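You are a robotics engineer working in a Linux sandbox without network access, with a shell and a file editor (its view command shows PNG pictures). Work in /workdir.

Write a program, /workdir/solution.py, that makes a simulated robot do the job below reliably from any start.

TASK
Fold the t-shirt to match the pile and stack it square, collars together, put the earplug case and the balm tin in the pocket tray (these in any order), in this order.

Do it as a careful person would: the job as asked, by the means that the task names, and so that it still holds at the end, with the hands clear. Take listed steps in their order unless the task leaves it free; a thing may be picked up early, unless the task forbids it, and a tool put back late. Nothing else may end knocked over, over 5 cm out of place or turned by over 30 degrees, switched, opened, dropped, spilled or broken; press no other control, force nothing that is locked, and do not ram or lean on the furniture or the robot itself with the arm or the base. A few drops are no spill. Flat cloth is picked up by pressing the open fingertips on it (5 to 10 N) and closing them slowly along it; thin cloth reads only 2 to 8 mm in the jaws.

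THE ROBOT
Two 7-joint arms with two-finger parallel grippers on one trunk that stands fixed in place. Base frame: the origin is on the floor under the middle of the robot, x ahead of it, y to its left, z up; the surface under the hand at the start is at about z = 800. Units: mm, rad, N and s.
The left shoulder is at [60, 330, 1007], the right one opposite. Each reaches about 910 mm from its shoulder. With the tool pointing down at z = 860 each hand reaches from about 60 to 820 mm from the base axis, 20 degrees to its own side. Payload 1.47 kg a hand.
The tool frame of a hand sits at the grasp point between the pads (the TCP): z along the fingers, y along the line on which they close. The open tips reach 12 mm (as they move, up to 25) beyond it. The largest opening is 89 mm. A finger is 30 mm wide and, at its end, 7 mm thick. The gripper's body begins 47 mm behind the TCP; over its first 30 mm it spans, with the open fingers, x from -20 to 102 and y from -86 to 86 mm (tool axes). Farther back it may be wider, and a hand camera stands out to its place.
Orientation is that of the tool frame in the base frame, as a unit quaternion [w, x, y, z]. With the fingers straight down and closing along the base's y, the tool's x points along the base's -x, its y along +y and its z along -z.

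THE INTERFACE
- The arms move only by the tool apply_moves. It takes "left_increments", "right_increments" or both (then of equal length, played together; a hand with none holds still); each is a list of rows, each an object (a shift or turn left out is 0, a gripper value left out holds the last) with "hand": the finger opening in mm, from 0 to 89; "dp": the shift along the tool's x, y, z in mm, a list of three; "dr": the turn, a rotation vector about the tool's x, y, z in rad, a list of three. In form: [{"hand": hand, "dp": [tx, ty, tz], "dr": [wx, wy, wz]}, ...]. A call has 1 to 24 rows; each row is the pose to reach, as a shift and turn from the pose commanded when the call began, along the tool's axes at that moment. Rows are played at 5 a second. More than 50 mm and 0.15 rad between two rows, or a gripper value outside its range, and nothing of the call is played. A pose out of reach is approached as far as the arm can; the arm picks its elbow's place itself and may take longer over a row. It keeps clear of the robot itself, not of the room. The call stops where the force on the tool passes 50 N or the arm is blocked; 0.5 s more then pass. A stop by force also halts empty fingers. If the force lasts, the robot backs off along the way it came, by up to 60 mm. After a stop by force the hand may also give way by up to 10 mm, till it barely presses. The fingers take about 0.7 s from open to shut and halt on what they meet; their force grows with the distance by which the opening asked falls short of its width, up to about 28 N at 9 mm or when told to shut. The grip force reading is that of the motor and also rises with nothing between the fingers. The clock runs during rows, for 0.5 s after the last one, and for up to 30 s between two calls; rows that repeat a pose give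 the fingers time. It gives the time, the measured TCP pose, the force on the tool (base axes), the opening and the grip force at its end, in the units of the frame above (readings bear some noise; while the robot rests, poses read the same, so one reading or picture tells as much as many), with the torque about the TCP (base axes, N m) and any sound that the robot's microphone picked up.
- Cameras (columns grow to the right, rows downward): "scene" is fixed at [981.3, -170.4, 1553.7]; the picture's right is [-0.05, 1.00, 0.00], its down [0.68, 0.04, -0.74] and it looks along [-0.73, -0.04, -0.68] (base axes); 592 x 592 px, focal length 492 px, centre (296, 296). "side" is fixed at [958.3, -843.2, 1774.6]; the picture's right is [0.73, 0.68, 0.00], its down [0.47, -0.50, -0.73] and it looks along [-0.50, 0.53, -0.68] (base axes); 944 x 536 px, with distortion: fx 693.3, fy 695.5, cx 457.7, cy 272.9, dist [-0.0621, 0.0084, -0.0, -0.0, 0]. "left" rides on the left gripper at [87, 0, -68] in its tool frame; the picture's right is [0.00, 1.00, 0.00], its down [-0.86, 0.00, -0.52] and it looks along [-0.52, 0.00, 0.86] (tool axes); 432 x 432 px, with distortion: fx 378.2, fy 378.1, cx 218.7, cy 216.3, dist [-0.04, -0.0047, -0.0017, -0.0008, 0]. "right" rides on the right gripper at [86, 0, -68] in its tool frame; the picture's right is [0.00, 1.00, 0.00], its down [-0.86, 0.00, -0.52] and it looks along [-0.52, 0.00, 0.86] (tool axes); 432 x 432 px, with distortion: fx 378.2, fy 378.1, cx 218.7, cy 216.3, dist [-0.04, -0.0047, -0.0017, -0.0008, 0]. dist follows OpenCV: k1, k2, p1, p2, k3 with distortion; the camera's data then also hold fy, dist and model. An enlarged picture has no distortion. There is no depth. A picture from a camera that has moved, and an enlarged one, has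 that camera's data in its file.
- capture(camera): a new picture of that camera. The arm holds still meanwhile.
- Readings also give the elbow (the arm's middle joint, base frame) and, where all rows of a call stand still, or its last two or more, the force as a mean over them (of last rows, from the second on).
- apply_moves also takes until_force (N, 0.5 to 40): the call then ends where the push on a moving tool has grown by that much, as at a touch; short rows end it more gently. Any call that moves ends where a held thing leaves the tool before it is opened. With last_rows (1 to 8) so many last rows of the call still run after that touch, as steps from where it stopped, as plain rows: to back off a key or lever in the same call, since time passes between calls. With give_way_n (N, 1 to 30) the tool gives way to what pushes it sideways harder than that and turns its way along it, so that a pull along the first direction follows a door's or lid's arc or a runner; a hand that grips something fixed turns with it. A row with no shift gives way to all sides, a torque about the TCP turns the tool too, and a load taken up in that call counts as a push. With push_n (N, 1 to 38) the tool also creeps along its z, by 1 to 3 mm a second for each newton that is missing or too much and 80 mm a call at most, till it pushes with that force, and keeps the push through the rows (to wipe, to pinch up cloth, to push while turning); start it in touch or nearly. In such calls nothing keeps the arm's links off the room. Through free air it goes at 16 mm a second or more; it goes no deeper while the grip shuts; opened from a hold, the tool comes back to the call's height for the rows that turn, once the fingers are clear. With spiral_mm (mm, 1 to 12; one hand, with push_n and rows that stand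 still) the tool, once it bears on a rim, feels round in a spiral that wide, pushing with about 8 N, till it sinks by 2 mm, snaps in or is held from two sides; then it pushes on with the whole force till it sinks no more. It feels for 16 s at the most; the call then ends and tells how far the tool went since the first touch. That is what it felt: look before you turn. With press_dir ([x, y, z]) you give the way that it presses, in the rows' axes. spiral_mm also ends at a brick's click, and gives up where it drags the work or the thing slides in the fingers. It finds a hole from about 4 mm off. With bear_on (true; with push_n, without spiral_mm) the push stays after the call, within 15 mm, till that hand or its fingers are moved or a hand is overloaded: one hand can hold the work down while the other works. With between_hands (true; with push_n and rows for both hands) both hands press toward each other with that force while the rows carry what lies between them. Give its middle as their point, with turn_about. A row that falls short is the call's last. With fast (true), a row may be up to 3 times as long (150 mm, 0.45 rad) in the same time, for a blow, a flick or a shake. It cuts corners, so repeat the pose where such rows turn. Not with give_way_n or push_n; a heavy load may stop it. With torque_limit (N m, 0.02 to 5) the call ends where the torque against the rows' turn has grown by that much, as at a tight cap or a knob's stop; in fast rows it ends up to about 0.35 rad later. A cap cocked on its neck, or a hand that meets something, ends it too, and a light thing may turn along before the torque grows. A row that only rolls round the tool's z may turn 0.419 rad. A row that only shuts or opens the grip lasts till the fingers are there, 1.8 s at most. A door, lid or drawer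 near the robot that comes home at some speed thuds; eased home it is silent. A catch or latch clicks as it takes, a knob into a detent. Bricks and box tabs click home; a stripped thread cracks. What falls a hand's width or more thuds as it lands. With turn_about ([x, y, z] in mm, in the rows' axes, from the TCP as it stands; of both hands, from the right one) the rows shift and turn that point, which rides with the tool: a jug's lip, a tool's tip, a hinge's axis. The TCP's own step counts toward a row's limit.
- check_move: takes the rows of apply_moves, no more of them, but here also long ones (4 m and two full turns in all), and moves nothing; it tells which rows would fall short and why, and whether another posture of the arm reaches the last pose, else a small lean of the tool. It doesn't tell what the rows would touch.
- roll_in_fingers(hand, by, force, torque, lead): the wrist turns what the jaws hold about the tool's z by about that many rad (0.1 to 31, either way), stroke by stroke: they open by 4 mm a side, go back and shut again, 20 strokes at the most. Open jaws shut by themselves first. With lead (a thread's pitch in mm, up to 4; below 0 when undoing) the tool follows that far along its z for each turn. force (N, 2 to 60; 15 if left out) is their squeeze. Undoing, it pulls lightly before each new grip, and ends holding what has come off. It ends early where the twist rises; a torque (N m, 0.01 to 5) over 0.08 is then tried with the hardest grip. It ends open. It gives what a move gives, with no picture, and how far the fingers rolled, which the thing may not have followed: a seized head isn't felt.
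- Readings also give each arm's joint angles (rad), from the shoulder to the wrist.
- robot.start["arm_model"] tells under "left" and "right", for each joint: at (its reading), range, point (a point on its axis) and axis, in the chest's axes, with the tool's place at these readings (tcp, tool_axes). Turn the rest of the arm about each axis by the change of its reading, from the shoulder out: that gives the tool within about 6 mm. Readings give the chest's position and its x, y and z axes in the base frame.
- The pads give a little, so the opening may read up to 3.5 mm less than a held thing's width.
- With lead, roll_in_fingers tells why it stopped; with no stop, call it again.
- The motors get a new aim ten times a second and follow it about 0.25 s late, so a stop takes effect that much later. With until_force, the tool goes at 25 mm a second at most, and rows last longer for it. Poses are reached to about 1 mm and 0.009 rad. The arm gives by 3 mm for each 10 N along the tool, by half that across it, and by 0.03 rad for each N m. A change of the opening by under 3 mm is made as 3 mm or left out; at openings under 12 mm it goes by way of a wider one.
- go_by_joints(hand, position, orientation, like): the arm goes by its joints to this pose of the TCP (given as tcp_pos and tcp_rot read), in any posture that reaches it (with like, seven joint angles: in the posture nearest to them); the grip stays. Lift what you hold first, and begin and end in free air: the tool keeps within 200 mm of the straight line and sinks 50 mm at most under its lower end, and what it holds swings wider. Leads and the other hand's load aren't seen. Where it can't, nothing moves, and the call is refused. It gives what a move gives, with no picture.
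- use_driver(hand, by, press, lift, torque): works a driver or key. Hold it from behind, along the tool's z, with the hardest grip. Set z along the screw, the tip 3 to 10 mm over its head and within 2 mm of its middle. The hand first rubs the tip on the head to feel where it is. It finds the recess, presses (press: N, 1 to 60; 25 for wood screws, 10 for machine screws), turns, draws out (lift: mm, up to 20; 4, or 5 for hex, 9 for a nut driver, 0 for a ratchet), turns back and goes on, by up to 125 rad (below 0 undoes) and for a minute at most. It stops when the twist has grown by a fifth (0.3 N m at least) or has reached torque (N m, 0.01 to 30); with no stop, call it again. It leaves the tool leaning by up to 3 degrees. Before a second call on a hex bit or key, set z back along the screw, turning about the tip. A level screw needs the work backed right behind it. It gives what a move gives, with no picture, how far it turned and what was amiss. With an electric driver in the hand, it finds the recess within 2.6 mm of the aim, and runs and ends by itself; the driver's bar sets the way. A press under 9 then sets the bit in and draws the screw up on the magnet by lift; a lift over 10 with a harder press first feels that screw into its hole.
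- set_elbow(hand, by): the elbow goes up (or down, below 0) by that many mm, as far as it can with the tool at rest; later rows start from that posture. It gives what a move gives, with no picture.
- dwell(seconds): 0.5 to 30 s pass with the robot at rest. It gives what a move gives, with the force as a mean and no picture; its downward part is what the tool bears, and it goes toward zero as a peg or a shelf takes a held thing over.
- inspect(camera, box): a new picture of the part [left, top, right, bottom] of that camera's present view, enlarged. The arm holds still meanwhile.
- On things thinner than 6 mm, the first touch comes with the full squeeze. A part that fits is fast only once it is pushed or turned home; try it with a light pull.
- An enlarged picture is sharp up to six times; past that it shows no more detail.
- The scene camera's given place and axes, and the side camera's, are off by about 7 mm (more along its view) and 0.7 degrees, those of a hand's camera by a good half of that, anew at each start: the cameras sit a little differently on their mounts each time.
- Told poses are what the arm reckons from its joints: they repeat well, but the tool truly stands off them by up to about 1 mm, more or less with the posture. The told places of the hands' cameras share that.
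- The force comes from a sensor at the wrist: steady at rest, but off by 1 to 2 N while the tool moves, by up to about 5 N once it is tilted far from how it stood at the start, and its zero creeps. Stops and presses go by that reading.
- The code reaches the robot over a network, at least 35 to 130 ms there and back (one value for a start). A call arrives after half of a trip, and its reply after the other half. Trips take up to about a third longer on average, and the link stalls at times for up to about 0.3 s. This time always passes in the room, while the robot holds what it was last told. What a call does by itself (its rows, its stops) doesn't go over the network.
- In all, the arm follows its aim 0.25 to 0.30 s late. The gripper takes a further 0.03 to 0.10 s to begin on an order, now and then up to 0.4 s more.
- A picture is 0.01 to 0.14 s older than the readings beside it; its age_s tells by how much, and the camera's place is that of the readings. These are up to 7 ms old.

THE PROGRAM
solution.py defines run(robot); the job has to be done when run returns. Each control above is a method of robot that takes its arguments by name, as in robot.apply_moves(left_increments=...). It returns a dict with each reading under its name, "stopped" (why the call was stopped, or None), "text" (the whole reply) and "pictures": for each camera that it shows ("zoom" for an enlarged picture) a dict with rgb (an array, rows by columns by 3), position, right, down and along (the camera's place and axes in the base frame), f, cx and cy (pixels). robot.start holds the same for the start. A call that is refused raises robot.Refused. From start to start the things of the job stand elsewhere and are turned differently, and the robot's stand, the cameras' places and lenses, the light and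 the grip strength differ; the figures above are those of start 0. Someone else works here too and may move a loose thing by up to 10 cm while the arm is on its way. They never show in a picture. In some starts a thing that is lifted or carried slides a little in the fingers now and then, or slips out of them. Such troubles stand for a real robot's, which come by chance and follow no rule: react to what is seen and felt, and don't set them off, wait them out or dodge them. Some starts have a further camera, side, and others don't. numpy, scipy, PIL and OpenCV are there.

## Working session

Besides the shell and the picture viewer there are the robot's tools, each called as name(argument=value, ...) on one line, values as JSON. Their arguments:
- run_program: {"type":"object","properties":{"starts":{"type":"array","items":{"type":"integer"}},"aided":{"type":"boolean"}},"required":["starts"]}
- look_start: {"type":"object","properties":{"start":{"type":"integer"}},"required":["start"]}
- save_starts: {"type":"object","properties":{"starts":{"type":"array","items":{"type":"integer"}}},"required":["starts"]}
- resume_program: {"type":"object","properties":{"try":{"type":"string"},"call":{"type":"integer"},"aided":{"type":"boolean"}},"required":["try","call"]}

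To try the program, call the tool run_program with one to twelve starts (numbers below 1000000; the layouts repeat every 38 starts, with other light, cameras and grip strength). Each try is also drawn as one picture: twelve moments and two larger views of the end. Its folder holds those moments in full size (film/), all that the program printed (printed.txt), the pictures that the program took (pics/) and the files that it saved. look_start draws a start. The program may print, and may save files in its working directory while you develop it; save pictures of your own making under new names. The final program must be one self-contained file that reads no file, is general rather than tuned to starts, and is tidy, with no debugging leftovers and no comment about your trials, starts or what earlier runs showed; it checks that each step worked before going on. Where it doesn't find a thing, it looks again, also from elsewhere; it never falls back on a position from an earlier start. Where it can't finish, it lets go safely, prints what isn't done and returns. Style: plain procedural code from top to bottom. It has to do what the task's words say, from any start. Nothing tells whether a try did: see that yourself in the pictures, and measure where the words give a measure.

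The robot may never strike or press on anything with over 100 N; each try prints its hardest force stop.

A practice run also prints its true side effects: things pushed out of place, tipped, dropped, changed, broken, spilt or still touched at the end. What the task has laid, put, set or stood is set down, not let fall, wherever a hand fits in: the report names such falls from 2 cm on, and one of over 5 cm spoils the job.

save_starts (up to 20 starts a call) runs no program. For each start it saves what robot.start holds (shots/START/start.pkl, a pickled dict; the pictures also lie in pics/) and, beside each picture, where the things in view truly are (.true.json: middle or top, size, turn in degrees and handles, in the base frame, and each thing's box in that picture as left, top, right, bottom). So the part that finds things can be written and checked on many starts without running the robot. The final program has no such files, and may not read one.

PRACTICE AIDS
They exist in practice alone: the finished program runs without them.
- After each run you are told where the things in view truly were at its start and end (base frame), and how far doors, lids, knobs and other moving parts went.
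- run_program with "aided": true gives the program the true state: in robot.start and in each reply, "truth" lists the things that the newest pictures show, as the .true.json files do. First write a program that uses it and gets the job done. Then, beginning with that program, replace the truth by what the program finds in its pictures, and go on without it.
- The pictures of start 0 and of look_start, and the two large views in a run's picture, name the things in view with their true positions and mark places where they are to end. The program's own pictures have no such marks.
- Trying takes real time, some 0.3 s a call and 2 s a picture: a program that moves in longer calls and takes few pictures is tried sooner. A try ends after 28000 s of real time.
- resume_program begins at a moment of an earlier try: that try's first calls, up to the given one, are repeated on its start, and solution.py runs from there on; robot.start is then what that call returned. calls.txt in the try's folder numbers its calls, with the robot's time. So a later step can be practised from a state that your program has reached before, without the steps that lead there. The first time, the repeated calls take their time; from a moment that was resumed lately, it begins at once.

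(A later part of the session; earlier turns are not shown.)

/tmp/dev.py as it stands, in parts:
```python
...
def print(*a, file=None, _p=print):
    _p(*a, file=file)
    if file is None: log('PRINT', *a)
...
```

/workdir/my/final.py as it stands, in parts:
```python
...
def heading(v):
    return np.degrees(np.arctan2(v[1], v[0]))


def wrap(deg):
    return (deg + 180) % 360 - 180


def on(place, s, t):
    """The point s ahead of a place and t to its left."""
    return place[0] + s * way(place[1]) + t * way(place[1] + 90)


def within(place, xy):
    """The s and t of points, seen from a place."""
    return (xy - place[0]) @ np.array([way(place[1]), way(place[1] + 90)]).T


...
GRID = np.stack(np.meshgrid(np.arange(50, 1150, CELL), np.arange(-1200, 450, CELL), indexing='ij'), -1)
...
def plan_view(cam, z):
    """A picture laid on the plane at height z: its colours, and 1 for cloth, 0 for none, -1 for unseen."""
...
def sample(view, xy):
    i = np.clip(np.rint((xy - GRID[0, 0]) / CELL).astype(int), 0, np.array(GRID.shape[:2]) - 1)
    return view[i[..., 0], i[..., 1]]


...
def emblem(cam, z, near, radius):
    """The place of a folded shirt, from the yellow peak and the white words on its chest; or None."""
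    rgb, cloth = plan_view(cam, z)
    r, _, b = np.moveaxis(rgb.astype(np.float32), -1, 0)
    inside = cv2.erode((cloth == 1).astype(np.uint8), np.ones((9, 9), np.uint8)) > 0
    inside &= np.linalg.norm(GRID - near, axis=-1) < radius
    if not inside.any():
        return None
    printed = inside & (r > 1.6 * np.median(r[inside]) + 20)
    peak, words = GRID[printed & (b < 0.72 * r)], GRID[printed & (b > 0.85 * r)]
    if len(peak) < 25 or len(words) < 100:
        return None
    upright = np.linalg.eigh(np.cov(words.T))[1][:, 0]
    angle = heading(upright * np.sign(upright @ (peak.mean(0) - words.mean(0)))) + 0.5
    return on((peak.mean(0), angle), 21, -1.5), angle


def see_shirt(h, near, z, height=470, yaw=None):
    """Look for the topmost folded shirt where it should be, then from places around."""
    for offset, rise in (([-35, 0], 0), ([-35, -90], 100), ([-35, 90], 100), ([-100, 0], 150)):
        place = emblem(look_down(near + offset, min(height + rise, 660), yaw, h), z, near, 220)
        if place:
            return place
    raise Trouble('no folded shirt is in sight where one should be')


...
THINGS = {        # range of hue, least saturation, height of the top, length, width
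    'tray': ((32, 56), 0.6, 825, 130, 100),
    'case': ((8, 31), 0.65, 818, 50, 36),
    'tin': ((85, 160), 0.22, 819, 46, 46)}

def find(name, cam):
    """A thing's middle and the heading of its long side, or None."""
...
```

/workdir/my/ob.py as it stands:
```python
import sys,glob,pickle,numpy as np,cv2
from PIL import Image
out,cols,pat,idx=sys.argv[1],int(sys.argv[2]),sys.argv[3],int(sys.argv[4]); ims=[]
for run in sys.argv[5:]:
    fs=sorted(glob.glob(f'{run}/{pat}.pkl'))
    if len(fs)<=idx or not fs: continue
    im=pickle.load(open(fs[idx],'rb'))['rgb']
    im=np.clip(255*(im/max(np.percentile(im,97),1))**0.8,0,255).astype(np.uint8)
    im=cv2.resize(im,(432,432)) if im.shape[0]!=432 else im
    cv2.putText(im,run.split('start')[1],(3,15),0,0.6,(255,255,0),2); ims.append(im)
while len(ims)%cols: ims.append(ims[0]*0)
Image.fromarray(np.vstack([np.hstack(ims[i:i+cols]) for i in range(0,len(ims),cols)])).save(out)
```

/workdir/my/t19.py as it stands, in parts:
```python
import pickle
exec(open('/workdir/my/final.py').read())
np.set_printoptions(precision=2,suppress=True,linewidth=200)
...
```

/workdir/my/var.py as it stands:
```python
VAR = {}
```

```bash
cd /workdir; python3 - <<'E'
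s=open('my/final.py').read()
a=s.index("    printed = inside & (r > 1.6"); b=s.index("def see_shirt(")
s=s[:a]+'''    printed = inside & (r > 1.6 * np.median(r[inside]) + 20)
    if printed.sum() < 400:
        return None
    ink, whiteness = GRID[printed], b[printed] / r[printed]
    peak = np.median(ink[whiteness <= np.percentile(whiteness, 6)], axis=0)
    for _ in range(3):
        words = np.linalg.norm(ink - peak, axis=1) > 29
        if not 0.5 < words.mean() < 0.95:
            return None
        peak = ink[~words].mean(0)
    upright, above = np.linalg.eigh(np.cov(ink[words].T))[1][:, 0], peak - ink[words].mean(0)
    angle = heading(upright * np.sign(upright @ above)) + 0.5
    return (on((peak, angle), 21.5, -0.8), angle) if abs(abs(upright @ above) - 44) < 12 else None


'''+s[b:]
open('my/final.py','w').write(s)
E
cat > my/t20.py <<'E'
import sys,glob,pickle,re
exec(open('/workdir/my/final.py').read())
np.set_printoptions(precision=2,suppress=True,linewidth=200)
E=[];none=[];H={k:[] for k in THINGS};B=[]
for run in sorted(glob.glob('runs/02[1-8]_start*')+glob.glob('runs/035_start*')):
    if not glob.glob(run+'/p*_survey_right.pkl'): continue
    fs=sorted(glob.glob(run+'/p*_survey_right.pkl'))[-2:]+sorted(glob.glob(run+'/p*_fetch_right.pkl'))[-1:]+sorted(glob.glob(run+'/p*_place_left.pkl'))+sorted(glob.glob(run+'/p*_lay2_right.pkl'))[:1]+sorted(glob.glob(run+'/p*_jfold_right.pkl'))[:1]+sorted(glob.glob(run+'/p*_home_right.pkl'))
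    for f in fs:
        cam=pickle.load(open(f,'rb')); tag=f.split('_')[-2]
        t=sorted([(x['centre'][2],x['centre'][:2],x['yaw']) for x in cam['truth'] or [] if 'folded' in x['name']])
        z=dict(lay2=843,jfold=853,home=853).get(tag,839)
        e=emblem(cam,z,np.array(t[-1][1]) if t else cam['position'][:2]+[40,0],220)
        if e is None: none.append(f)
        elif z==839 and t and t[-1][0]>822:
            p=(np.array(t[-1][1]),wrap(t[-1][2]+90)); E.append((*within(p,e[0]),wrap(e[1]-p[1])))
            if tag in('place','fetch'):
                c=sample(np.moveaxis(plan_view(cam,839)[0],0,0)[...,0],on(p,60,0)[None]),sample(plan_view(cam,839)[0][...,1],on(p,60,0)[None]),sample(plan_view(cam,839)[0][...,2],on(p,60,0)[None])
                r,g,b=[float(x[0]) for x in c]; B.append(((b-r)/(b+r),b-g,b))
    for f in sorted(glob.glob(run+'/p*_survey_left.pkl'))[-1:]+sorted(glob.glob(run+'/p*_survey_right.pkl'))[:1]:
        cam=pickle.load(open(f,'rb'))
        for k,nm in (('tray','pocket tray'),('case','earplug case'),('tin','balm tin')):
            t=[x for x in cam['truth'] or [] if x['name']==nm and 'centre' in x]
            if not t: continue
            rgb=plan_view(cam,THINGS[k][2])[0]; hsv=cv2.cvtColor(cv2.GaussianBlur(rgb,(3,3),0),cv2.COLOR_RGB2HSV)
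            m=(np.linalg.norm(GRID-t[0]['centre'][:2],axis=-1)<dict(tray=48,case=16,tin=20)[k])&rgb.any(-1)
            if m.sum()>100: H[k].append(np.median(hsv[m],axis=0)*[2,1/255,1])
E=np.array(E); print(len(E),E.mean(0),E.std(0),np.abs(E).max(0),none)
for k in H:
    A=np.array(H[k]); print(k,THINGS[k][:2],len(A),'mean',A.mean(0),'sd',A.std(0),'min',A.min(0),'max',A.max(0))
B=np.array(B); print('blue',B.mean(0),B.std(0),B.min(0))
E
python3 my/t20.py; python3 my/pk.py my/v2.png 4 'p*_jfold_right' 850 runs/035_start364 runs/028_start322 runs/035_start379 runs/035_start354; python3 my/ob.py my/v.png 4 'p*_low_right' 0 runs/035_start364 runs/028_start322 runs/035_start379 runs/035_start354; python3 - <<'E'
import cv2,numpy as np
a=cv2.imread('/workdir/my/v2.png'); b=cv2.imread('/workdir/my/v.png'); b=cv2.resize(b,(a.shape[1],b.shape[0]*a.shape[1]//b.shape[1])); cv2.imwrite('/workdir/my/v.png',np.vstack([a,b]))
E
```

```text
222 [ 0.78 -1.01  0.36] [1.16 1.   0.39] [3.83 4.15 1.71] []
tray ((32, 56), 0.6) 144 mean [ 39.48   0.77 162.15] sd [ 1.51  0.04 26.11] min [ 34.    0.7 106. ] max [ 44.     0.87 222.  ]
case ((8, 31), 0.65) 144 mean [ 23.69   0.83 181.44] sd [ 0.83  0.02 26.43] min [ 22.     0.78 119.  ] max [ 26.     0.88 245.  ]
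tin ((85, 160), 0.22) 130 mean [115.32   0.37  98.83] sd [ 6.66  0.02 15.8 ] min [98.    0.33 59.  ] max [134.     0.44 137.  ]
blue [ 0.36 30.79 91.17] [ 0.03  5.51 14.06] [ 0.28 19.   57.  ]
```

View /workdir/my/v.png

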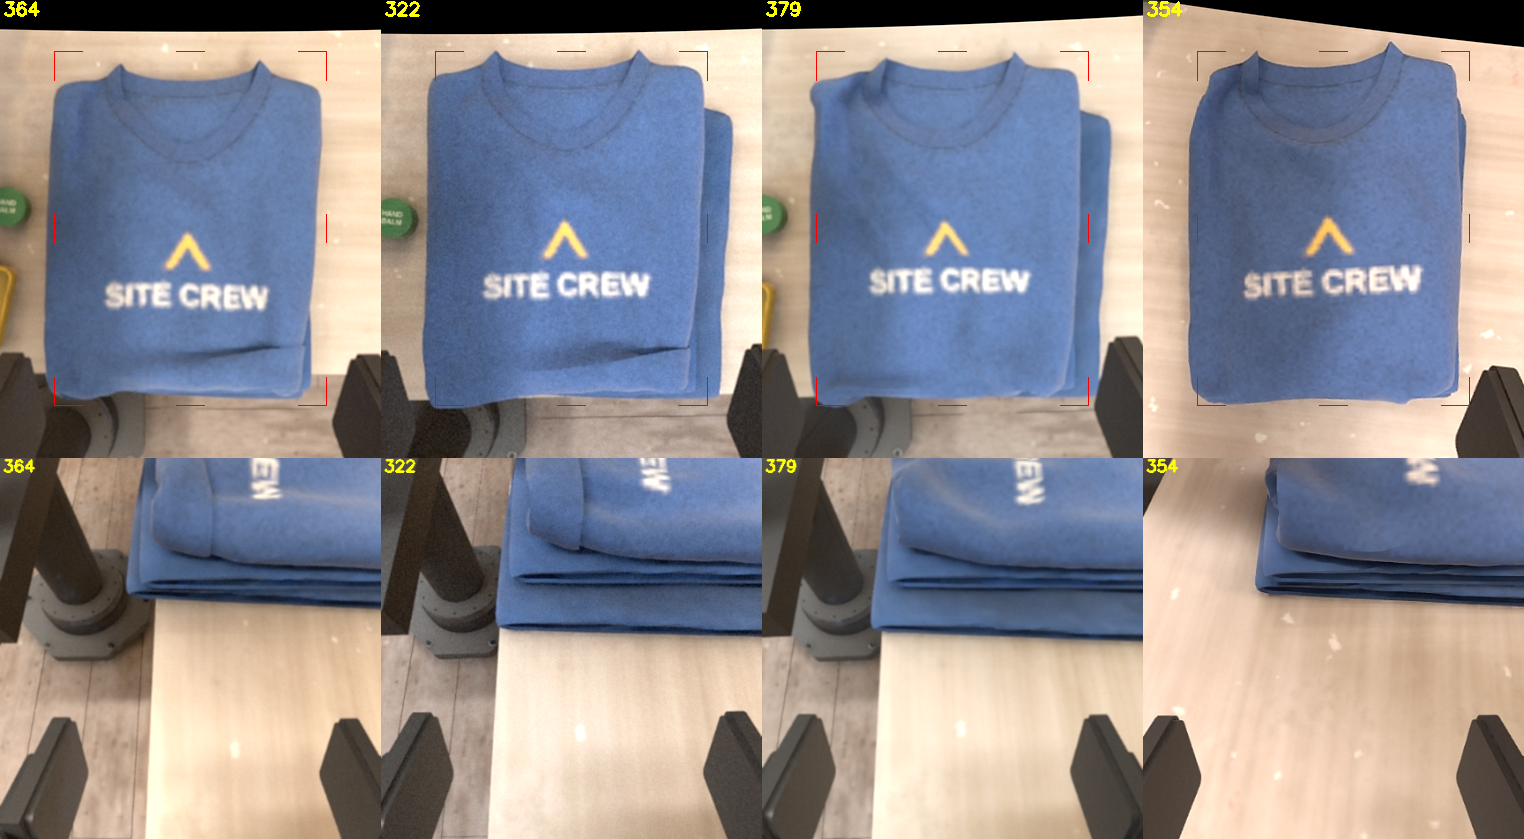

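```bash
cd /workdir; cat > my/t21.py <<'E'
import sys,glob,pickle,re
exec(open('/workdir/my/final.py').read())
np.set_printoptions(precision=1,suppress=True,linewidth=200)
cams=[]
for run in sorted(glob.glob('runs/028_start*')+glob.glob('runs/035_start*')):
    for f in sorted(glob.glob(run+'/p*_survey_left.pkl'))[-1:]+sorted(glob.glob(run+'/p*_putcase_left.pkl'))[-1:]:
        cams.append((f,pickle.load(open(f,'rb'))))
_pv=plan_view
for gains in ((1,1,1),(1.06,1,.92),(1.1,1,.86),(.92,1,1.08)):
    views={}
    for trayl,caseh in ((32,31),(30,29),(28,28)):
        THINGS['tray']=((trayl,56),)+THINGS['tray'][1:]; THINGS['case']=((8,caseh),)+THINGS['case'][1:]
        out=[]
        for k,nm in (('tray','pocket tray'),('case','earplug case'),('tin','balm tin')):
            if k=='tin' and trayl!=32: continue
            E=[];miss=0
            for f,cam in cams:
                t=[x for x in cam['truth'] or [] if x['name']==nm and 'centre' in x]
                if not t: continue
                if (f,k) not in views:
                    c=dict(cam,rgb=np.clip(cam['rgb']*np.array(gains),0,255).astype(np.uint8)); views[f,k]=(_pv(c,THINGS[k][2])[0],)
                plan_view=lambda cam,z:views[f,k]
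                e=find(k,cam)
                if e is None: miss+=1
                else: E.append(np.linalg.norm(e[0]-t[0]['centre'][:2]))
            out.append('%s miss %d/%d mean %.1f max %.1f'%(k,miss,miss+len(E),np.mean(E),np.max(E)))
        print(gains,trayl,caseh,*out,sep=' | ')
E
time python3 my/t21.py
```

```text
(1, 1, 1) | 32 | 31 | tray miss 0/47 mean 2.2 max 4.2 | case miss 0/47 mean 1.8 max 4.1 | tin miss 0/47 mean 1.6 max 5.0
(1, 1, 1) | 30 | 29 | tray miss 0/47 mean 2.2 max 4.3 | case miss 0/47 mean 1.7 max 4.1
(1, 1, 1) | 28 | 28 | tray miss 0/47 mean 2.2 max 4.3 | case miss 0/47 mean 1.7 max 4.1
(1.06, 1, 0.92) | 32 | 31 | tray miss 0/47 mean 2.1 max 4.2 | case miss 3/47 mean 2.1 max 9.8 | tin miss 2/47 mean 1.8 max 5.1
(1.06, 1, 0.92) | 30 | 29 | tray miss 0/47 mean 2.2 max 4.7 | case miss 0/47 mean 1.7 max 4.1
(1.06, 1, 0.92) | 28 | 28 | tray miss 0/47 mean 2.3 max 4.7 | case miss 0/47 mean 1.7 max 4.1
(1.1, 1, 0.86) | 32 | 31 | tray miss 1/47 mean 1.9 max 4.0 | case miss 7/47 mean 1.9 max 4.1 | tin miss 12/47 mean 1.8 max 5.0
(1.1, 1, 0.86) | 30 | 29 | tray miss 0/47 mean 2.2 max 4.4 | case miss 0/47 mean 1.7 max 4.1
(1.1, 1, 0.86) | 28 | 28 | tray miss 0/47 mean 2.3 max 4.4 | case miss 0/47 mean 1.7 max 4.1
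(0.92, 1, 1.08) | 32 | 31 | tray miss 1/47 mean 2.1 max 4.7 | case miss 0/47 mean 1.8 max 4.1 | tin miss 1/47 mean 1.8 max 4.9
(0.92, 1, 1.08) | 30 | 29 | tray miss 1/47 mean 2.1 max 4.7 | case miss 0/47 mean 1.7 max 4.1
(0.92, 1, 1.08) | 28 | 28 | tray miss 1/47 mean 2.1 max 4.7 | case miss 0/47 mean 1.7 max 4.1
real	0m16.031s
user	0m12.243s
sys	0m5.779s
```

```bash
cd /workdir; python3 - <<'E'
s=open('my/t21.py').read()
s=s.replace("for trayl,caseh in ((32,31),(30,29),(28,28)):","for trayl,caseh,ts,tin in ((30,29,.6,((70,170),.22)),(30,29,.57,((64,176),.2))):")
s=s.replace("THINGS['tray']=((trayl,56),)+THINGS['tray'][1:];","THINGS['tray']=((trayl,56),ts)+THINGS['tray'][2:]; THINGS['tin']=tin+THINGS['tin'][2:];").replace("if k=='tin' and trayl!=32: continue","")
s=s.replace("print(gains,trayl,caseh,","print(gains,ts,tin,")
open('my/t21.py','w').write(s)
E
python3 my/t21.py
```

```text
(1, 1, 1) | 0.6 | ((70, 170), 0.22) | tray miss 0/47 mean 2.2 max 4.3 | case miss 0/47 mean 1.7 max 4.1 | tin miss 0/47 mean 1.6 max 5.1
(1, 1, 1) | 0.57 | ((64, 176), 0.2) | tray miss 0/47 mean 2.3 max 4.4 | case miss 0/47 mean 1.7 max 4.1 | tin miss 0/47 mean 1.7 max 5.4
(1.06, 1, 0.92) | 0.6 | ((70, 170), 0.22) | tray miss 0/47 mean 2.2 max 4.7 | case miss 0/47 mean 1.7 max 4.1 | tin miss 0/47 mean 1.7 max 5.0
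(1.06, 1, 0.92) | 0.57 | ((64, 176), 0.2) | tray miss 0/47 mean 2.2 max 4.5 | case miss 0/47 mean 1.7 max 4.1 | tin miss 0/47 mean 1.6 max 5.1
(1.1, 1, 0.86) | 0.6 | ((70, 170), 0.22) | tray miss 0/47 mean 2.2 max 4.4 | case miss 0/47 mean 1.7 max 4.1 | tin miss 0/47 mean 1.7 max 5.0
(1.1, 1, 0.86) | 0.57 | ((64, 176), 0.2) | tray miss 0/47 mean 2.1 max 4.1 | case miss 0/47 mean 1.7 max 4.1 | tin miss 0/47 mean 1.7 max 4.5
(0.92, 1, 1.08) | 0.6 | ((70, 170), 0.22) | tray miss 1/47 mean 2.1 max 4.7 | case miss 0/47 mean 1.7 max 4.1 | tin miss 0/47 mean 1.8 max 4.9
(0.92, 1, 1.08) | 0.57 | ((64, 176), 0.2) | tray miss 0/47 mean 2.1 max 4.6 | case miss 0/47 mean 1.7 max 4.1 | tin miss 0/47 mean 1.8 max 5.0
```

```bash
cd /workdir; python3 - <<'E'
s=open('my/final.py').read()
s=s.replace("'tray': ((32, 56), 0.6, 825","'tray': ((30, 56), 0.57, 825").replace("'case': ((8, 31), 0.65","'case': ((8, 29), 0.65").replace("'tin': ((85, 160), 0.22","'tin': ((66, 174), 0.2")
open('my/final.py','w').write(s)
E
grep -n -A4 "^THINGS" my/final.py; awk 'length>120' my/final.py; python3 -m pyflakes my/final.py 2>&1 | head; cat my/final.py my/wrap.py my/var.py > /tmp/dev.py; timeout 400 python3 my/mock2.py /tmp/dev.py 0 8 2>&1 | tail -5; cp my/final.py solution.py; cp my/final.py my/final_036.py; grep -n "open(\|truth\|import " solution.py
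```

```text
492:THINGS = {        # range of hue, least saturation, height of the top, length, width
493-    'tray': ((30, 56), 0.57, 825, 130, 100),
494-    'case': ((8, 29), 0.65, 818, 50, 36),
495-    'tin': ((66, 174), 0.2, 819, 46, 46)}
496-
python3.13: No module named pyflakes
All done.
0 (737, -40) t=281 ['[4 227.4] PRINT shove [ 11. 210.] -0', '[4 242.6] PRINT shove [0. 0.] -0', '[4 280.6] PRINT All done.'] 
   ('jfold', 'err left') 11 at [ 377. -137.  993.]  
All done.
8 (837, -190) t=285 ['[4 226.0] PRINT shove [-36. 247.] -0', '[4 241.6] PRINT shove [ 0. -0.] 3', '[4 285.0] PRINT All done.']  
9:from itertools import product
11:import cv2
12:import numpy as np
13:from scipy.spatial.transform import Rotation, Slerp
```

run_program(starts=[380,381,382,383,384,385,386,387,388,389,390,391])

```text
start 380: the program ran to its end; ended at 307 s after 158 calls; force stops 0; side effects: none; picture: runs/036_start380/film.png
truly, at the start (base frame, mm): blue crew t-shirt middle [480.0, -499.0, 845.0], its own corners (two of the hem, then the upper outer ends) [[373.0, -510.0, 808.0], [492.0, -492.0, 801.0], [379.0, -567.0, 801.0], [406.0, -442.0, 801.0]], the middle of its top edge [609.0, -528.0, 803.0], 11% lying open; earplug case middle [461.0, 128.0, 810.0], turned -61.0 degrees; pocket tray top [355.0, 95.0, 804.0], turned -97.0 degrees; balm tin middle [456.0, 17.0, 810.0], turned -90.0 degrees; pocket tray middle [355.0, 95.0, 812.0], turned -97.0 degrees; drill driver chuck middle [737.0, -40.0, 1007.0], turned to -0.0 degrees (shut 0.0, open 360.0)
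truly, at the end (base frame, mm): blue crew t-shirt middle [531.0, -734.0, 855.0], its own corners (two of the hem, then the upper outer ends) [[655.0, -685.0, 841.0], [701.0, -731.0, 843.0], [547.0, -651.0, 840.0], [568.0, -719.0, 856.0]], the middle of its top edge [715.0, -741.0, 860.0], 26% lying open; earplug case middle [360.0, 124.0, 814.0], turned -96.0 degrees; pocket tray top [355.0, 95.0, 804.0], turned -97.0 degrees; balm tin middle [355.0, 66.0, 814.0], turned -96.0 degrees; pocket tray middle [355.0, 95.0, 812.0], turned -97.0 degrees; drill driver chuck middle [737.0, -40.0, 1007.0], turned to -0.0 degrees (shut 0.0, open 360.0); folded crew t-shirt middle [524.0, -738.0, 829.0], turned -84.0 degrees; folded crew t-shirt middle [527.0, -732.0, 809.0], turned -85.0 degrees
truly, parts that move: drill driver chuck turns from 0 (shut) to 360 (open) degrees: -0 at the start, -0 to -0 on the way, -0 at the end; glue gun trigger slides from 0 (shut) to 12 (open) mm: -0 at the start, -0 to -0 on the way, -0 at the end; glue gun switch turns from -8 (shut) to 8 (open) degrees: -8 at the start, -8 to -8 on the way, -8 at the end; fluted dowel slides from 0 (shut) to 25 (open) mm: 0 at the start, 0 to 0 on the way, 0 at the end; drill driver trigger slides from 0 (shut) to 8 (open) mm: -0 at the start, -0 to -0 on the way, -0 at the end; drill driver battery release button slides from 0 (shut) to 4 (open) mm: -0 at the start, -0 to -0 on the way, -0 at the end; drill driver direction switch slides from 0 (shut) to 8 (open) mm: 0 at the start, 0 to 0 on the way, 0 at the end; arbor press ram slides from 0 (shut) to 40 (open) mm: -0 at the start, -0 to -0 on the way, -0 at the end
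All done.

start 381: the program ran to its end; ended at 332 s after 160 calls; force stops 0; side effects: none; picture: runs/036_start381/film.png
truly, at the start (base frame, mm): blue crew t-shirt middle [462.0, -534.0, 845.0], its own corners (two of the hem, then the upper outer ends) [[354.0, -541.0, 808.0], [473.0, -527.0, 801.0], [358.0, -598.0, 801.0], [390.0, -473.0, 801.0]], the middle of its top edge [589.0, -567.0, 803.0], 12% lying open; earplug case middle [458.0, 48.0, 810.0], turned -88.0 degrees; pocket tray top [370.0, 14.0, 804.0], turned -88.0 degrees; balm tin middle [483.0, -40.0, 810.0], turned -97.0 degrees; pocket tray middle [370.0, 14.0, 812.0], turned -88.0 degrees; drill driver chuck middle [737.0, -90.0, 1007.0], turned to -0.0 degrees (shut 0.0, open 360.0); folded crew t-shirt middle [512.0, -784.0, 829.0], turned -83.0 degrees
truly, at the end (base frame, mm): blue crew t-shirt middle [514.0, -786.0, 852.0], its own corners (two of the hem, then the upper outer ends) [[638.0, -744.0, 841.0], [656.0, -782.0, 842.0], [567.0, -717.0, 840.0], [545.0, -814.0, 852.0]], the middle of its top edge [693.0, -768.0, 841.0], 28% lying open; earplug case middle [371.0, 46.0, 814.0], turned 179.0 degrees; pocket tray top [371.0, 14.0, 804.0], turned -88.0 degrees; balm tin middle [372.0, -15.0, 814.0], turned -98.0 degrees; pocket tray middle [371.0, 14.0, 812.0], turned -88.0 degrees; drill driver chuck middle [737.0, -90.0, 1007.0], turned to -0.0 degrees (shut 0.0, open 360.0); folded crew t-shirt middle [532.0, -784.0, 829.0], turned -82.0 degrees
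truly, parts that move: drill driver chuck turns from 0 (shut) to 360 (open) degrees: -0 at the start, -0 to -0 on the way, -0 at the end; glue gun trigger slides from 0 (shut) to 12 (open) mm: -0 at the start, -0 to -0 on the way, -0 at the end; glue gun switch turns from -8 (shut) to 8 (open) degrees: -8 at the start, -8 to -8 on the way, -8 at the end; fluted dowel slides from 0 (shut) to 25 (open) mm: 0 at the start, 0 to 0 on the way, 0 at the end; arbor press ram slides from 0 (shut) to 40 (open) mm: -0 at the start, -0 to -0 on the way, -0 at the end; drill driver battery release button slides from 0 (shut) to 4 (open) mm: -0 at the start, -0 to -0 on the way, -0 at the end
All done.

start 382: the program ran to its end; ended at 312 s after 156 calls; force stops 0; side effects: none; picture: runs/036_start382/film.png
truly, at the start (base frame, mm): blue crew t-shirt middle [347.0, -491.0, 845.0], its own corners (two of the hem, then the upper outer ends) [[240.0, -500.0, 808.0], [359.0, -485.0, 801.0], [244.0, -556.0, 802.0], [275.0, -432.0, 801.0]], the middle of its top edge [475.0, -524.0, 803.0], 11% lying open; earplug case middle [455.0, 133.0, 810.0], turned -73.0 degrees; pocket tray top [316.0, 116.0, 804.0], turned -84.0 degrees; balm tin middle [427.0, 25.0, 810.0], turned -95.0 degrees; pocket tray middle [316.0, 116.0, 812.0], turned -84.0 degrees; drill driver chuck middle [687.0, -40.0, 1007.0], turned to -0.0 degrees (shut 0.0, open 360.0)
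truly, at the end (base frame, mm): blue crew t-shirt middle [452.0, -716.0, 854.0], its own corners (two of the hem, then the upper outer ends) [[563.0, -716.0, 849.0], [526.0, -727.0, 854.0], [511.0, -632.0, 840.0], [512.0, -745.0, 858.0]], the middle of its top edge [649.0, -687.0, 841.0], 28% lying open; earplug case middle [313.0, 148.0, 814.0], turned -83.0 degrees; pocket tray top [316.0, 115.0, 804.0], turned -84.0 degrees; balm tin middle [320.0, 91.0, 814.0], turned -89.0 degrees; pocket tray middle [316.0, 115.0, 812.0], turned -84.0 degrees; folded crew t-shirt middle [473.0, -709.0, 829.0], turned -85.0 degrees; drill driver chuck middle [687.0, -40.0, 1007.0], turned to -0.0 degrees (shut 0.0, open 360.0); folded crew t-shirt middle [480.0, -705.0, 809.0], turned -86.0 degrees
truly, parts that move: drill driver chuck turns from 0 (shut) to 360 (open) degrees: -0 at the start, -0 to -0 on the way, -0 at the end; drill driver trigger slides from 0 (shut) to 8 (open) mm: -0 at the start, -0 to -0 on the way, -0 at the end; drill driver battery release button slides from 0 (shut) to 4 (open) mm: -0 at the start, -0 to -0 on the way, -0 at the end; drill driver direction switch slides from 0 (shut) to 8 (open) mm: 0 at the start, 0 to 0 on the way, 0 at the end; arbor press ram slides from 0 (shut) to 40 (open) mm: -0 at the start, -0 to -0 on the way, -0 at the end; fluted dowel slides from 0 (shut) to 25 (open) mm: 0 at the start, 0 to 0 on the way, 0 at the end
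All done.

start 383: the program ran to its end; ended at 323 s after 148 calls; force stops 0; side effects: none; picture: runs/036_start383/film.png
truly, at the start (base frame, mm): blue crew t-shirt middle [498.0, -467.0, 845.0], its own corners (two of the hem, then the upper outer ends) [[392.0, -482.0, 808.0], [509.0, -459.0, 801.0], [399.0, -538.0, 801.0], [422.0, -412.0, 801.0]], the middle of its top edge [627.0, -490.0, 803.0], 11% lying open; earplug case middle [543.0, 158.0, 810.0], turned -71.0 degrees; pocket tray top [392.0, 162.0, 804.0], turned -79.0 degrees; balm tin middle [558.0, 72.0, 810.0], turned -69.0 degrees
truly, at the end (base frame, mm): blue crew t-shirt middle [547.0, -709.0, 852.0], its own corners (two of the hem, then the upper outer ends) [[653.0, -698.0, 841.0], [707.0, -747.0, 840.0], [607.0, -637.0, 840.0], [600.0, -730.0, 860.0]], the middle of its top edge [726.0, -702.0, 841.0], 28% lying open; earplug case middle [389.0, 189.0, 814.0], turned -79.0 degrees; pocket tray top [392.0, 162.0, 804.0], turned -79.0 degrees; balm tin middle [402.0, 132.0, 814.0], turned -57.0 degrees; pocket tray middle [392.0, 162.0, 812.0], turned -79.0 degrees; drill driver chuck middle [787.0, 10.0, 1007.0], turned to -0.0 degrees (shut 0.0, open 360.0); folded crew t-shirt middle [561.0, -708.0, 829.0], turned -83.0 degrees; folded crew t-shirt middle [567.0, -703.0, 809.0], turned -85.0 degrees
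truly, parts that move: drill driver chuck turns from 0 (shut) to 360 (open) degrees: -0 at the start, -0 to -0 on the way, -0 at the end; drill driver trigger slides from 0 (shut) to 8 (open) mm: -0 at the start, -0 to -0 on the way, -0 at the end; drill driver battery release button slides from 0 (shut) to 4 (open) mm: -0 at the start, -0 to -0 on the way, -0 at the end; drill driver direction switch slides from 0 (shut) to 8 (open) mm: 0 at the start, 0 to 0 on the way, 0 at the end; fluted dowel slides from 0 (shut) to 25 (open) mm: 0 at the start, 0 to 0 on the way, 0 at the end; arbor press ram slides from 0 (shut) to 40 (open) mm: -0 at the start, -0 to -0 on the way, -0 at the end
All done.

start 384: the program ran to its end; ended at 314 s after 153 calls; force stops 0; side effects: none; picture: runs/036_start384/film.png
truly, at the start (base frame, mm): blue crew t-shirt middle [438.0, -509.0, 845.0], its own corners (two of the hem, then the upper outer ends) [[331.0, -518.0, 808.0], [450.0, -503.0, 801.0], [335.0, -573.0, 802.0], [366.0, -450.0, 801.0]], the middle of its top edge [566.0, -542.0, 803.0], 11% lying open; earplug case middle [560.0, 136.0, 810.0], turned -92.0 degrees; pocket tray top [423.0, 128.0, 804.0], turned -79.0 degrees; balm tin middle [545.0, 31.0, 810.0], turned -116.0 degrees; pocket tray middle [423.0, 128.0, 812.0], turned -79.0 degrees; drill driver chuck middle [787.0, -40.0, 1007.0], turned to -0.0 degrees (shut 0.0, open 360.0)
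truly, at the end (base frame, mm): blue crew t-shirt middle [518.0, -757.0, 854.0], its own corners (two of the hem, then the upper outer ends) [[624.0, -758.0, 850.0], [627.0, -759.0, 845.0], [585.0, -676.0, 840.0], [580.0, -780.0, 857.0]], the middle of its top edge [717.0, -770.0, 841.0], 28% lying open; earplug case middle [417.0, 158.0, 814.0], turned -78.0 degrees; pocket tray top [424.0, 128.0, 804.0], turned -79.0 degrees; balm tin middle [429.0, 101.0, 814.0], turned -105.0 degrees; pocket tray middle [424.0, 128.0, 812.0], turned -79.0 degrees; drill driver chuck middle [787.0, -40.0, 1007.0], turned to -0.0 degrees (shut 0.0, open 360.0); folded crew t-shirt middle [542.0, -754.0, 829.0], turned -93.0 degrees; folded crew t-shirt middle [546.0, -761.0, 809.0], turned -95.0 degrees
truly, parts that move: drill driver chuck turns from 0 (shut) to 360 (open) degrees: -0 at the start, -0 to -0 on the way, -0 at the end; glue gun trigger slides from 0 (shut) to 12 (open) mm: -0 at the start, -0 to -0 on the way, -0 at the end; drill driver battery release button slides from 0 (shut) to 4 (open) mm: -0 at the start, -0 to -0 on the way, -0 at the end; fluted dowel slides from 0 (shut) to 25 (open) mm: 0 at the start, 0 to 0 on the way, 0 at the end; arbor press ram slides from 0 (shut) to 40 (open) mm: -0 at the start, -0 to -0 on the way, -0 at the end
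All done.

start 385: the program ran to its end; ended at 314 s after 155 calls; force stops 0; side effects: none; picture: runs/036_start385/film.png
truly, at the start (base frame, mm): blue crew t-shirt middle [501.0, -472.0, 845.0], its own corners (two of the hem, then the upper outer ends) [[395.0, -491.0, 808.0], [512.0, -464.0, 801.0], [405.0, -546.0, 801.0], [423.0, -420.0, 801.0]], the middle of its top edge [631.0, -491.0, 803.0], 12% lying open; earplug case middle [525.0, 161.0, 810.0], turned -68.0 degrees; pocket tray top [398.0, 164.0, 804.0], turned -106.0 degrees; balm tin middle [526.0, 74.0, 810.0], turned -64.0 degrees
truly, at the end (base frame, mm): blue crew t-shirt middle [520.0, -721.0, 851.0], its own corners (two of the hem, then the upper outer ends) [[630.0, -704.0, 850.0], [684.0, -763.0, 844.0], [594.0, -645.0, 840.0], [552.0, -758.0, 850.0]], the middle of its top edge [704.0, -720.0, 841.0], 28% lying open; earplug case middle [408.0, 193.0, 814.0], turned -105.0 degrees; pocket tray top [398.0, 164.0, 804.0], turned -106.0 degrees; balm tin middle [394.0, 137.0, 814.0], turned -79.0 degrees; pocket tray middle [398.0, 164.0, 812.0], turned -106.0 degrees; drill driver chuck middle [787.0, 10.0, 1007.0], turned to -0.0 degrees (shut 0.0, open 360.0); folded crew t-shirt middle [529.0, -721.0, 829.0], turned -89.0 degrees; folded crew t-shirt middle [535.0, -722.0, 809.0], turned -90.0 degrees
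truly, parts that move: drill driver chuck turns from 0 (shut) to 360 (open) degrees: -0 at the start, -0 to -0 on the way, -0 at the end; drill driver trigger slides from 0 (shut) to 8 (open) mm: -0 at the start, -0 to -0 on the way, -0 at the end; drill driver battery release button slides from 0 (shut) to 4 (open) mm: -0 at the start, -0 to -0 on the way, -0 at the end; drill driver direction switch slides from 0 (shut) to 8 (open) mm: 0 at the start, 0 to 0 on the way, 0 at the end; fluted dowel slides from 0 (shut) to 25 (open) mm: 0 at the start, 0 to 0 on the way, 0 at the end; arbor press ram slides from 0 (shut) to 40 (open) mm: -0 at the start, -0 to -0 on the way, -0 at the end
All done.

start 386: the program ran to its end; ended at 324 s after 157 calls; force stops 0; side effects: none; picture: runs/036_start386/film.png
truly, at the start (base frame, mm): blue crew t-shirt middle [449.0, -580.0, 845.0], its own corners (two of the hem, then the upper outer ends) [[341.0, -582.0, 808.0], [461.0, -574.0, 801.0], [342.0, -639.0, 801.0], [380.0, -516.0, 801.0]], the middle of its top edge [574.0, -620.0, 803.0], 12% lying open; earplug case middle [480.0, 40.0, 810.0], turned -64.0 degrees; pocket tray top [368.0, -1.0, 804.0], turned -76.0 degrees; balm tin middle [511.0, -108.0, 810.0], turned -71.0 degrees; pocket tray middle [368.0, -1.0, 812.0], turned -76.0 degrees; drill driver chuck middle [737.0, -140.0, 1007.0], turned to -0.0 degrees (shut 0.0, open 360.0)
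truly, at the end (base frame, mm): blue crew t-shirt middle [498.0, -844.0, 852.0], its own corners (two of the hem, then the upper outer ends) [[608.0, -826.0, 851.0], [631.0, -842.0, 841.0], [545.0, -763.0, 840.0], [561.0, -871.0, 854.0]], the middle of its top edge [692.0, -814.0, 841.0], 28% lying open; earplug case middle [363.0, 29.0, 814.0], turned -76.0 degrees; pocket tray top [369.0, -2.0, 804.0], turned -76.0 degrees; balm tin middle [376.0, -27.0, 814.0], turned -57.0 degrees; pocket tray middle [369.0, -2.0, 812.0], turned -76.0 degrees; drill driver chuck middle [737.0, -140.0, 1007.0], turned to -0.0 degrees (shut 0.0, open 360.0)
truly, parts that move: drill driver chuck turns from 0 (shut) to 360 (open) degrees: -0 at the start, -0 to -0 on the way, -0 at the end; glue gun trigger slides from 0 (shut) to 12 (open) mm: -0 at the start, -0 to -0 on the way, -0 at the end; glue gun switch turns from -8 (shut) to 8 (open) degrees: -8 at the start, -8 to -8 on the way, -8 at the end; fluted dowel slides from 0 (shut) to 25 (open) mm: 0 at the start, 0 to 0 on the way, 0 at the end; drill driver trigger slides from 0 (shut) to 8 (open) mm: -0 at the start, -0 to -0 on the way, -0 at the end; drill driver battery release button slides from 0 (shut) to 4 (open) mm: -0 at the start, -0 to -0 on the way, -0 at the end; drill driver direction switch slides from 0 (shut) to 8 (open) mm: 0 at the start, 0 to 0 on the way, 0 at the end; arbor press ram slides from 0 (shut) to 40 (open) mm: -0 at the start, -0 to -0 on the way, -0 at the end
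All done.

start 387: the program ran to its end; ended at 348 s after 160 calls; force stops 0; side effects: none; picture: runs/036_start387/film.png
truly, at the start (base frame, mm): blue crew t-shirt middle [476.0, -537.0, 845.0], its own corners (two of the hem, then the upper outer ends) [[368.0, -543.0, 808.0], [487.0, -531.0, 801.0], [371.0, -600.0, 801.0], [405.0, -476.0, 801.0]], the middle of its top edge [602.0, -573.0, 803.0], 11% lying open; earplug case middle [533.0, 87.0, 810.0], turned -85.0 degrees; pocket tray top [411.0, 33.0, 804.0], turned -119.0 degrees; balm tin middle [526.0, -60.0, 810.0], turned -95.0 degrees; pocket tray middle [411.0, 33.0, 812.0], turned -119.0 degrees; drill driver chuck middle [787.0, -90.0, 1007.0], turned to -0.0 degrees (shut 0.0, open 360.0); drill driver trigger middle [882.0, -90.0, 959.0], slid to -0.0 (shut 0.0, open 8.0); folded crew t-shirt middle [556.0, -776.0, 829.0], turned -83.0 degrees; drill driver middle [895.0, -90.0, 944.0], turned 90.0 degrees; drill driver direction switch middle [912.0, -94.0, 974.0], slid to 0.0 (shut 0.0, open 8.0); drill driver battery release button middle [856.0, -90.0, 838.0], slid to -0.0 (shut 0.0, open 4.0)
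truly, at the end (base frame, mm): blue crew t-shirt middle [557.0, -777.0, 851.0], its own corners (two of the hem, then the upper outer ends) [[672.0, -740.0, 841.0], [725.0, -805.0, 841.0], [605.0, -706.0, 840.0], [601.0, -803.0, 857.0]], the middle of its top edge [735.0, -749.0, 841.0], 28% lying open; earplug case middle [426.0, 59.0, 814.0], turned -119.0 degrees; pocket tray top [411.0, 32.0, 804.0], turned -119.0 degrees; balm tin middle [398.0, 8.0, 814.0], turned -123.0 degrees; pocket tray middle [411.0, 32.0, 812.0], turned -119.0 degrees; drill driver chuck middle [787.0, -90.0, 1007.0], turned to -0.0 degrees (shut 0.0, open 360.0); folded crew t-shirt middle [566.0, -774.0, 829.0], turned -81.0 degrees
truly, parts that move: drill driver chuck turns from 0 (shut) to 360 (open) degrees: -0 at the start, -0 to -0 on the way, -0 at the end; drill driver trigger slides from 0 (shut) to 8 (open) mm: -0 at the start, -0 to -0 on the way, -0 at the end; drill driver direction switch slides from 0 (shut) to 8 (open) mm: 0 at the start, 0 to 0 on the way, 0 at the end; drill driver battery release button slides from 0 (shut) to 4 (open) mm: -0 at the start, -0 to -0 on the way, -0 at the end; fluted dowel slides from 0 (shut) to 25 (open) mm: 0 at the start, 0 to 0 on the way, 0 at the end; arbor press ram slides from 0 (shut) to 40 (open) mm: -0 at the start, -0 to -0 on the way, -0 at the end
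All done.

start 388: the program ran to its end; ended at 315 s after 160 calls; force stops 0; side effects: none; picture: runs/036_start388/film.png
truly, at the start (base frame, mm): blue crew t-shirt middle [562.0, -656.0, 845.0], its own corners (two of the hem, then the upper outer ends) [[456.0, -671.0, 808.0], [573.0, -649.0, 801.0], [463.0, -728.0, 801.0], [486.0, -601.0, 801.0]], the middle of its top edge [692.0, -681.0, 803.0], 12% lying open; earplug case middle [593.0, -25.0, 810.0], turned -117.0 degrees; pocket tray top [479.0, -67.0, 804.0], turned -96.0 degrees; balm tin middle [596.0, -161.0, 810.0], turned -68.0 degrees; pocket tray middle [479.0, -67.0, 812.0], turned -96.0 degrees
truly, at the end (base frame, mm): blue crew t-shirt middle [564.0, -915.0, 851.0], its own corners (two of the hem, then the upper outer ends) [[712.0, -869.0, 840.0], [713.0, -916.0, 846.0], [622.0, -840.0, 840.0], [592.0, -947.0, 852.0]], the middle of its top edge [733.0, -913.0, 842.0], 27% lying open; earplug case middle [487.0, -36.0, 814.0], turned -96.0 degrees; pocket tray top [481.0, -67.0, 804.0], turned -96.0 degrees; balm tin middle [481.0, -96.0, 814.0], turned -71.0 degrees; pocket tray middle [481.0, -67.0, 812.0], turned -96.0 degrees; drill driver chuck middle [837.0, -190.0, 1007.0], turned to -0.0 degrees (shut 0.0, open 360.0)
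truly, parts that move: drill driver chuck turns from 0 (shut) to 360 (open) degrees: -0 at the start, -0 to -0 on the way, -0 at the end; drill driver trigger slides from 0 (shut) to 8 (open) mm: -0 at the start, -0 to -0 on the way, -0 at the end; drill driver battery release button slides from 0 (shut) to 4 (open) mm: -0 at the start, -0 to -0 on the way, -0 at the end; drill driver direction switch slides from 0 (shut) to 8 (open) mm: 0 at the start, 0 to 0 on the way, 0 at the end; fluted dowel slides from 0 (shut) to 25 (open) mm: 0 at the start, 0 to 0 on the way, 0 at the end; arbor press ram slides from 0 (shut) to 40 (open) mm: -0 at the start, -0 to -0 on the way, -0 at the end
All done.

start 389: the program ran to its end; ended at 309 s after 157 calls; force stops 0; side effects: none; picture: runs/036_start389/film.png
truly, at the start (base frame, mm): blue crew t-shirt middle [536.0, -487.0, 845.0], its own corners (two of the hem, then the upper outer ends) [[428.0, -493.0, 808.0], [547.0, -480.0, 801.0], [431.0, -549.0, 801.0], [464.0, -426.0, 801.0]], the middle of its top edge [662.0, -521.0, 803.0], 11% lying open; earplug case middle [560.0, 103.0, 810.0], turned -61.0 degrees; pocket tray top [441.0, 76.0, 804.0], turned -98.0 degrees; balm tin middle [579.0, -6.0, 810.0], turned -65.0 degrees; pocket tray middle [441.0, 76.0, 812.0], turned -98.0 degrees
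truly, at the end (base frame, mm): blue crew t-shirt middle [589.0, -742.0, 852.0], its own corners (two of the hem, then the upper outer ends) [[706.0, -714.0, 841.0], [733.0, -770.0, 846.0], [647.0, -670.0, 840.0], [637.0, -779.0, 849.0]], the middle of its top edge [776.0, -741.0, 841.0], 28% lying open; earplug case middle [449.0, 107.0, 814.0], turned -98.0 degrees; pocket tray top [441.0, 76.0, 804.0], turned -98.0 degrees; balm tin middle [441.0, 48.0, 814.0], turned -73.0 degrees; pocket tray middle [441.0, 76.0, 812.0], turned -98.0 degrees; drill driver chuck middle [837.0, -40.0, 1007.0], turned to -0.0 degrees (shut 0.0, open 360.0); folded crew t-shirt middle [600.0, -741.0, 829.0], turned -89.0 degrees
truly, parts that move: drill driver chuck turns from 0 (shut) to 360 (open) degrees: -0 at the start, -0 to -0 on the way, -0 at the end; glue gun trigger slides from 0 (shut) to 12 (open) mm: -0 at the start, -0 to -0 on the way, -0 at the end; glue gun switch turns from -8 (shut) to 8 (open) degrees: -8 at the start, -8 to -8 on the way, -8 at the end; fluted dowel slides from 0 (shut) to 25 (open) mm: 0 at the start, 0 to 0 on the way, 0 at the end; drill driver trigger slides from 0 (shut) to 8 (open) mm: -0 at the start, -0 to -0 on the way, -0 at the end; drill driver battery release button slides from 0 (shut) to 4 (open) mm: -0 at the start, -0 to -0 on the way, -0 at the end; drill driver direction switch slides from 0 (shut) to 8 (open) mm: 0 at the start, 0 to 0 on the way, 0 at the end; arbor press ram slides from 0 (shut) to 40 (open) mm: -0 at the start, -0 to -0 on the way, -0 at the end
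All done.

start 390: the program ran to its end; ended at 333 s after 159 calls; force stops 0; side effects: none; picture: runs/036_start390/film.png
truly, at the start (base frame, mm): blue crew t-shirt middle [468.0, -648.0, 845.0], its own corners (two of the hem, then the upper outer ends) [[360.0, -654.0, 808.0], [479.0, -641.0, 801.0], [363.0, -711.0, 801.0], [396.0, -587.0, 801.0]], the middle of its top edge [594.0, -682.0, 803.0], 12% lying open; earplug case middle [504.0, -74.0, 810.0], turned -107.0 degrees; pocket tray top [373.0, -54.0, 804.0], turned -78.0 degrees; balm tin middle [506.0, -151.0, 810.0], turned -83.0 degrees; pocket tray middle [373.0, -54.0, 812.0], turned -78.0 degrees
truly, at the end (base frame, mm): blue crew t-shirt middle [486.0, -922.0, 853.0], its own corners (two of the hem, then the upper outer ends) [[590.0, -914.0, 853.0], [615.0, -948.0, 846.0], [560.0, -848.0, 840.0], [548.0, -963.0, 859.0]], the middle of its top edge [681.0, -898.0, 841.0], 29% lying open; earplug case middle [368.0, -24.0, 814.0], turned -79.0 degrees; pocket tray top [373.0, -55.0, 804.0], turned -78.0 degrees; balm tin middle [379.0, -82.0, 814.0], turned -71.0 degrees; pocket tray middle [373.0, -55.0, 812.0], turned -78.0 degrees; drill driver chuck middle [737.0, -190.0, 1007.0], turned to -0.0 degrees (shut 0.0, open 360.0)
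truly, parts that move: drill driver chuck turns from 0 (shut) to 360 (open) degrees: -0 at the start, -0 to -0 on the way, -0 at the end; drill driver trigger slides from 0 (shut) to 8 (open) mm: -0 at the start, -0 to -0 on the way, -0 at the end; drill driver battery release button slides from 0 (shut) to 4 (open) mm: -0 at the start, -0 to -0 on the way, -0 at the end; drill driver direction switch slides from 0 (shut) to 8 (open) mm: 0 at the start, 0 to 0 on the way, 0 at the end
All done.

start 391: the program ran to its end; ended at 336 s after 166 calls; force stops 0; side effects: none; picture: runs/036_start391/film.png
truly, at the start (base frame, mm): blue crew t-shirt middle [457.0, -665.0, 845.0], its own corners (two of the hem, then the upper outer ends) [[350.0, -676.0, 808.0], [469.0, -658.0, 801.0], [356.0, -733.0, 801.0], [383.0, -608.0, 801.0]], the middle of its top edge [586.0, -694.0, 803.0], 11% lying open; earplug case middle [520.0, -17.0, 810.0], turned -114.0 degrees; pocket tray top [388.0, -47.0, 804.0], turned -86.0 degrees; balm tin middle [544.0, -158.0, 810.0], turned -115.0 degrees
truly, at the end (base frame, mm): blue crew t-shirt middle [566.0, -902.0, 850.0], its own corners (two of the hem, then the upper outer ends) [[681.0, -853.0, 840.0], [718.0, -914.0, 841.0], [609.0, -827.0, 840.0], [609.0, -922.0, 857.0]], the middle of its top edge [742.0, -850.0, 841.0], 29% lying open; earplug case middle [388.0, -16.0, 814.0], turned -87.0 degrees; pocket tray top [388.0, -48.0, 804.0], turned -86.0 degrees; balm tin middle [392.0, -71.0, 814.0], turned -114.0 degrees; pocket tray middle [388.0, -48.0, 812.0], turned -86.0 degrees; drill driver chuck middle [787.0, -190.0, 1007.0], turned to -0.0 degrees (shut 0.0, open 360.0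)
truly, parts that move: drill driver chuck turns from 0 (shut) to 360 (open) degrees: -0 at the start, -0 to -0 on the way, -0 at the end; drill driver battery release button slides from 0 (shut) to 4 (open) mm: -0 at the start, -0 to -0 on the way, -0 at the end; drill driver trigger slides from 0 (shut) to 8 (open) mm: -0 at the start, -0 to -0 on the way, -0 at the end; drill driver direction switch slides from 0 (shut) to 8 (open) mm: 0 at the start, 0 to 0 on the way, 0 at the end
All done.
```

```bash
cd /workdir; ls runs/036_start380/pics | grep json | tr '\n' ' '; cat runs/036_start380/pics/$(ls runs/036_start380/pics | grep 'right.json' | tail -1); cat my/pk.py
```

```text
000_left.json 000_right.json 000_scene.json 000_side.json 005_left.json 007_left.json 010_left.json 012_left.json 016_right.json 020_right.json 024_right.json 026_right.json 034_right.json 036_right.json 052_left.json 058_left.json 060_left.json 069_right.json 089_right.json 110_right.json 131_right.json 138_right.json 149_right.json 158_right.json 162_left.json 164_left.json 175_left.json 177_left.json 179_left.json 190_left.json {"position": [474.9, -743.7, 1279.0], "right": [-0.7049, -0.7093, -0.0017], "down": [-0.7093, 0.7049, 0.0036], "along": [-0.0014, 0.0037, -1.0], "f": 378.2, "cx": 218.7, "cy": 216.3, "fy": 378.1, "dist": [-0.04, -0.0047, -0.0017, -0.0008, 0], "model": "radial", "age_s": 0.045}# pk.py out cols glob-tag run... : plan views in the true pile's frame with the pile's outline
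import sys,glob,pickle,os,re
exec(open('/workdir/my/core.py').read())
from PIL import Image
out,cols,pat,z=sys.argv[1],int(sys.argv[2]),sys.argv[3],float(sys.argv[4]); W=float(os.environ.get('W',200)); ims=[]
for run in sys.argv[5:]:
    fs=sorted(glob.glob(f'{run}/{pat}.pkl')); allf=sorted(glob.glob(f'{run}/p*.pkl'))
    if not fs: continue
    f=fs[int(os.environ.get('I',0))]; pile=None
    for g in allf:
        if g>f and pile and 'home' in g: break
        t=sorted([(x['centre'][2],x['centre'][:2],x['yaw']) for x in pickle.load(open(g,'rb'))['truth'] or [] if 'folded' in x['name']])
        if t and t[-1][0]>822: pile=(np.array(t[-1][1]),wrap(t[-1][2]+90))
        if g>=f and 'home' in f: break
    c=pickle.load(open(f,'rb')); res=float(os.environ.get('RES',1.05))
    s,t=np.meshgrid(np.arange(240,-240,-res),np.arange(W,-W,-res),indexing='ij')
    G=pile[0]+s[...,None]*way(pile[1])+t[...,None]*way(pile[1]+90)
    im=cv2.remap(c['rgb'],project(c,np.dstack([G,np.full_like(s,z)])).astype(np.float32),None,cv2.INTER_CUBIC)
    im=np.clip(255*(im/max(np.percentile(im,97),1))**0.8,0,255).astype(np.uint8)
    P=lambda s,t:(int((W-t)/res),int((240-s)/res))
    for a in (-1,1):
        for b in (-1,1):
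            cv2.line(im,P(186*a,143*b),P(156*a,143*b),(255,0,0),1); cv2.line(im,P(186*a,143*b),P(186*a,113*b),(255,0,0),1)
        cv2.line(im,P(15,143*a),P(-15,143*a),(255,0,0),1); cv2.line(im,P(186*a,15),P(186*a,-15),(255,0,0),1)
    cv2.putText(im,run.split('start')[1],(3,15),0,0.6,(255,255,0),2); ims.append(im)
while len(ims)%cols: ims.append(ims[0]*0)
Image.fromarray(np.vstack([np.hstack(ims[i:i+cols]) for i in range(0,len(ims),cols)])).save(out)
```

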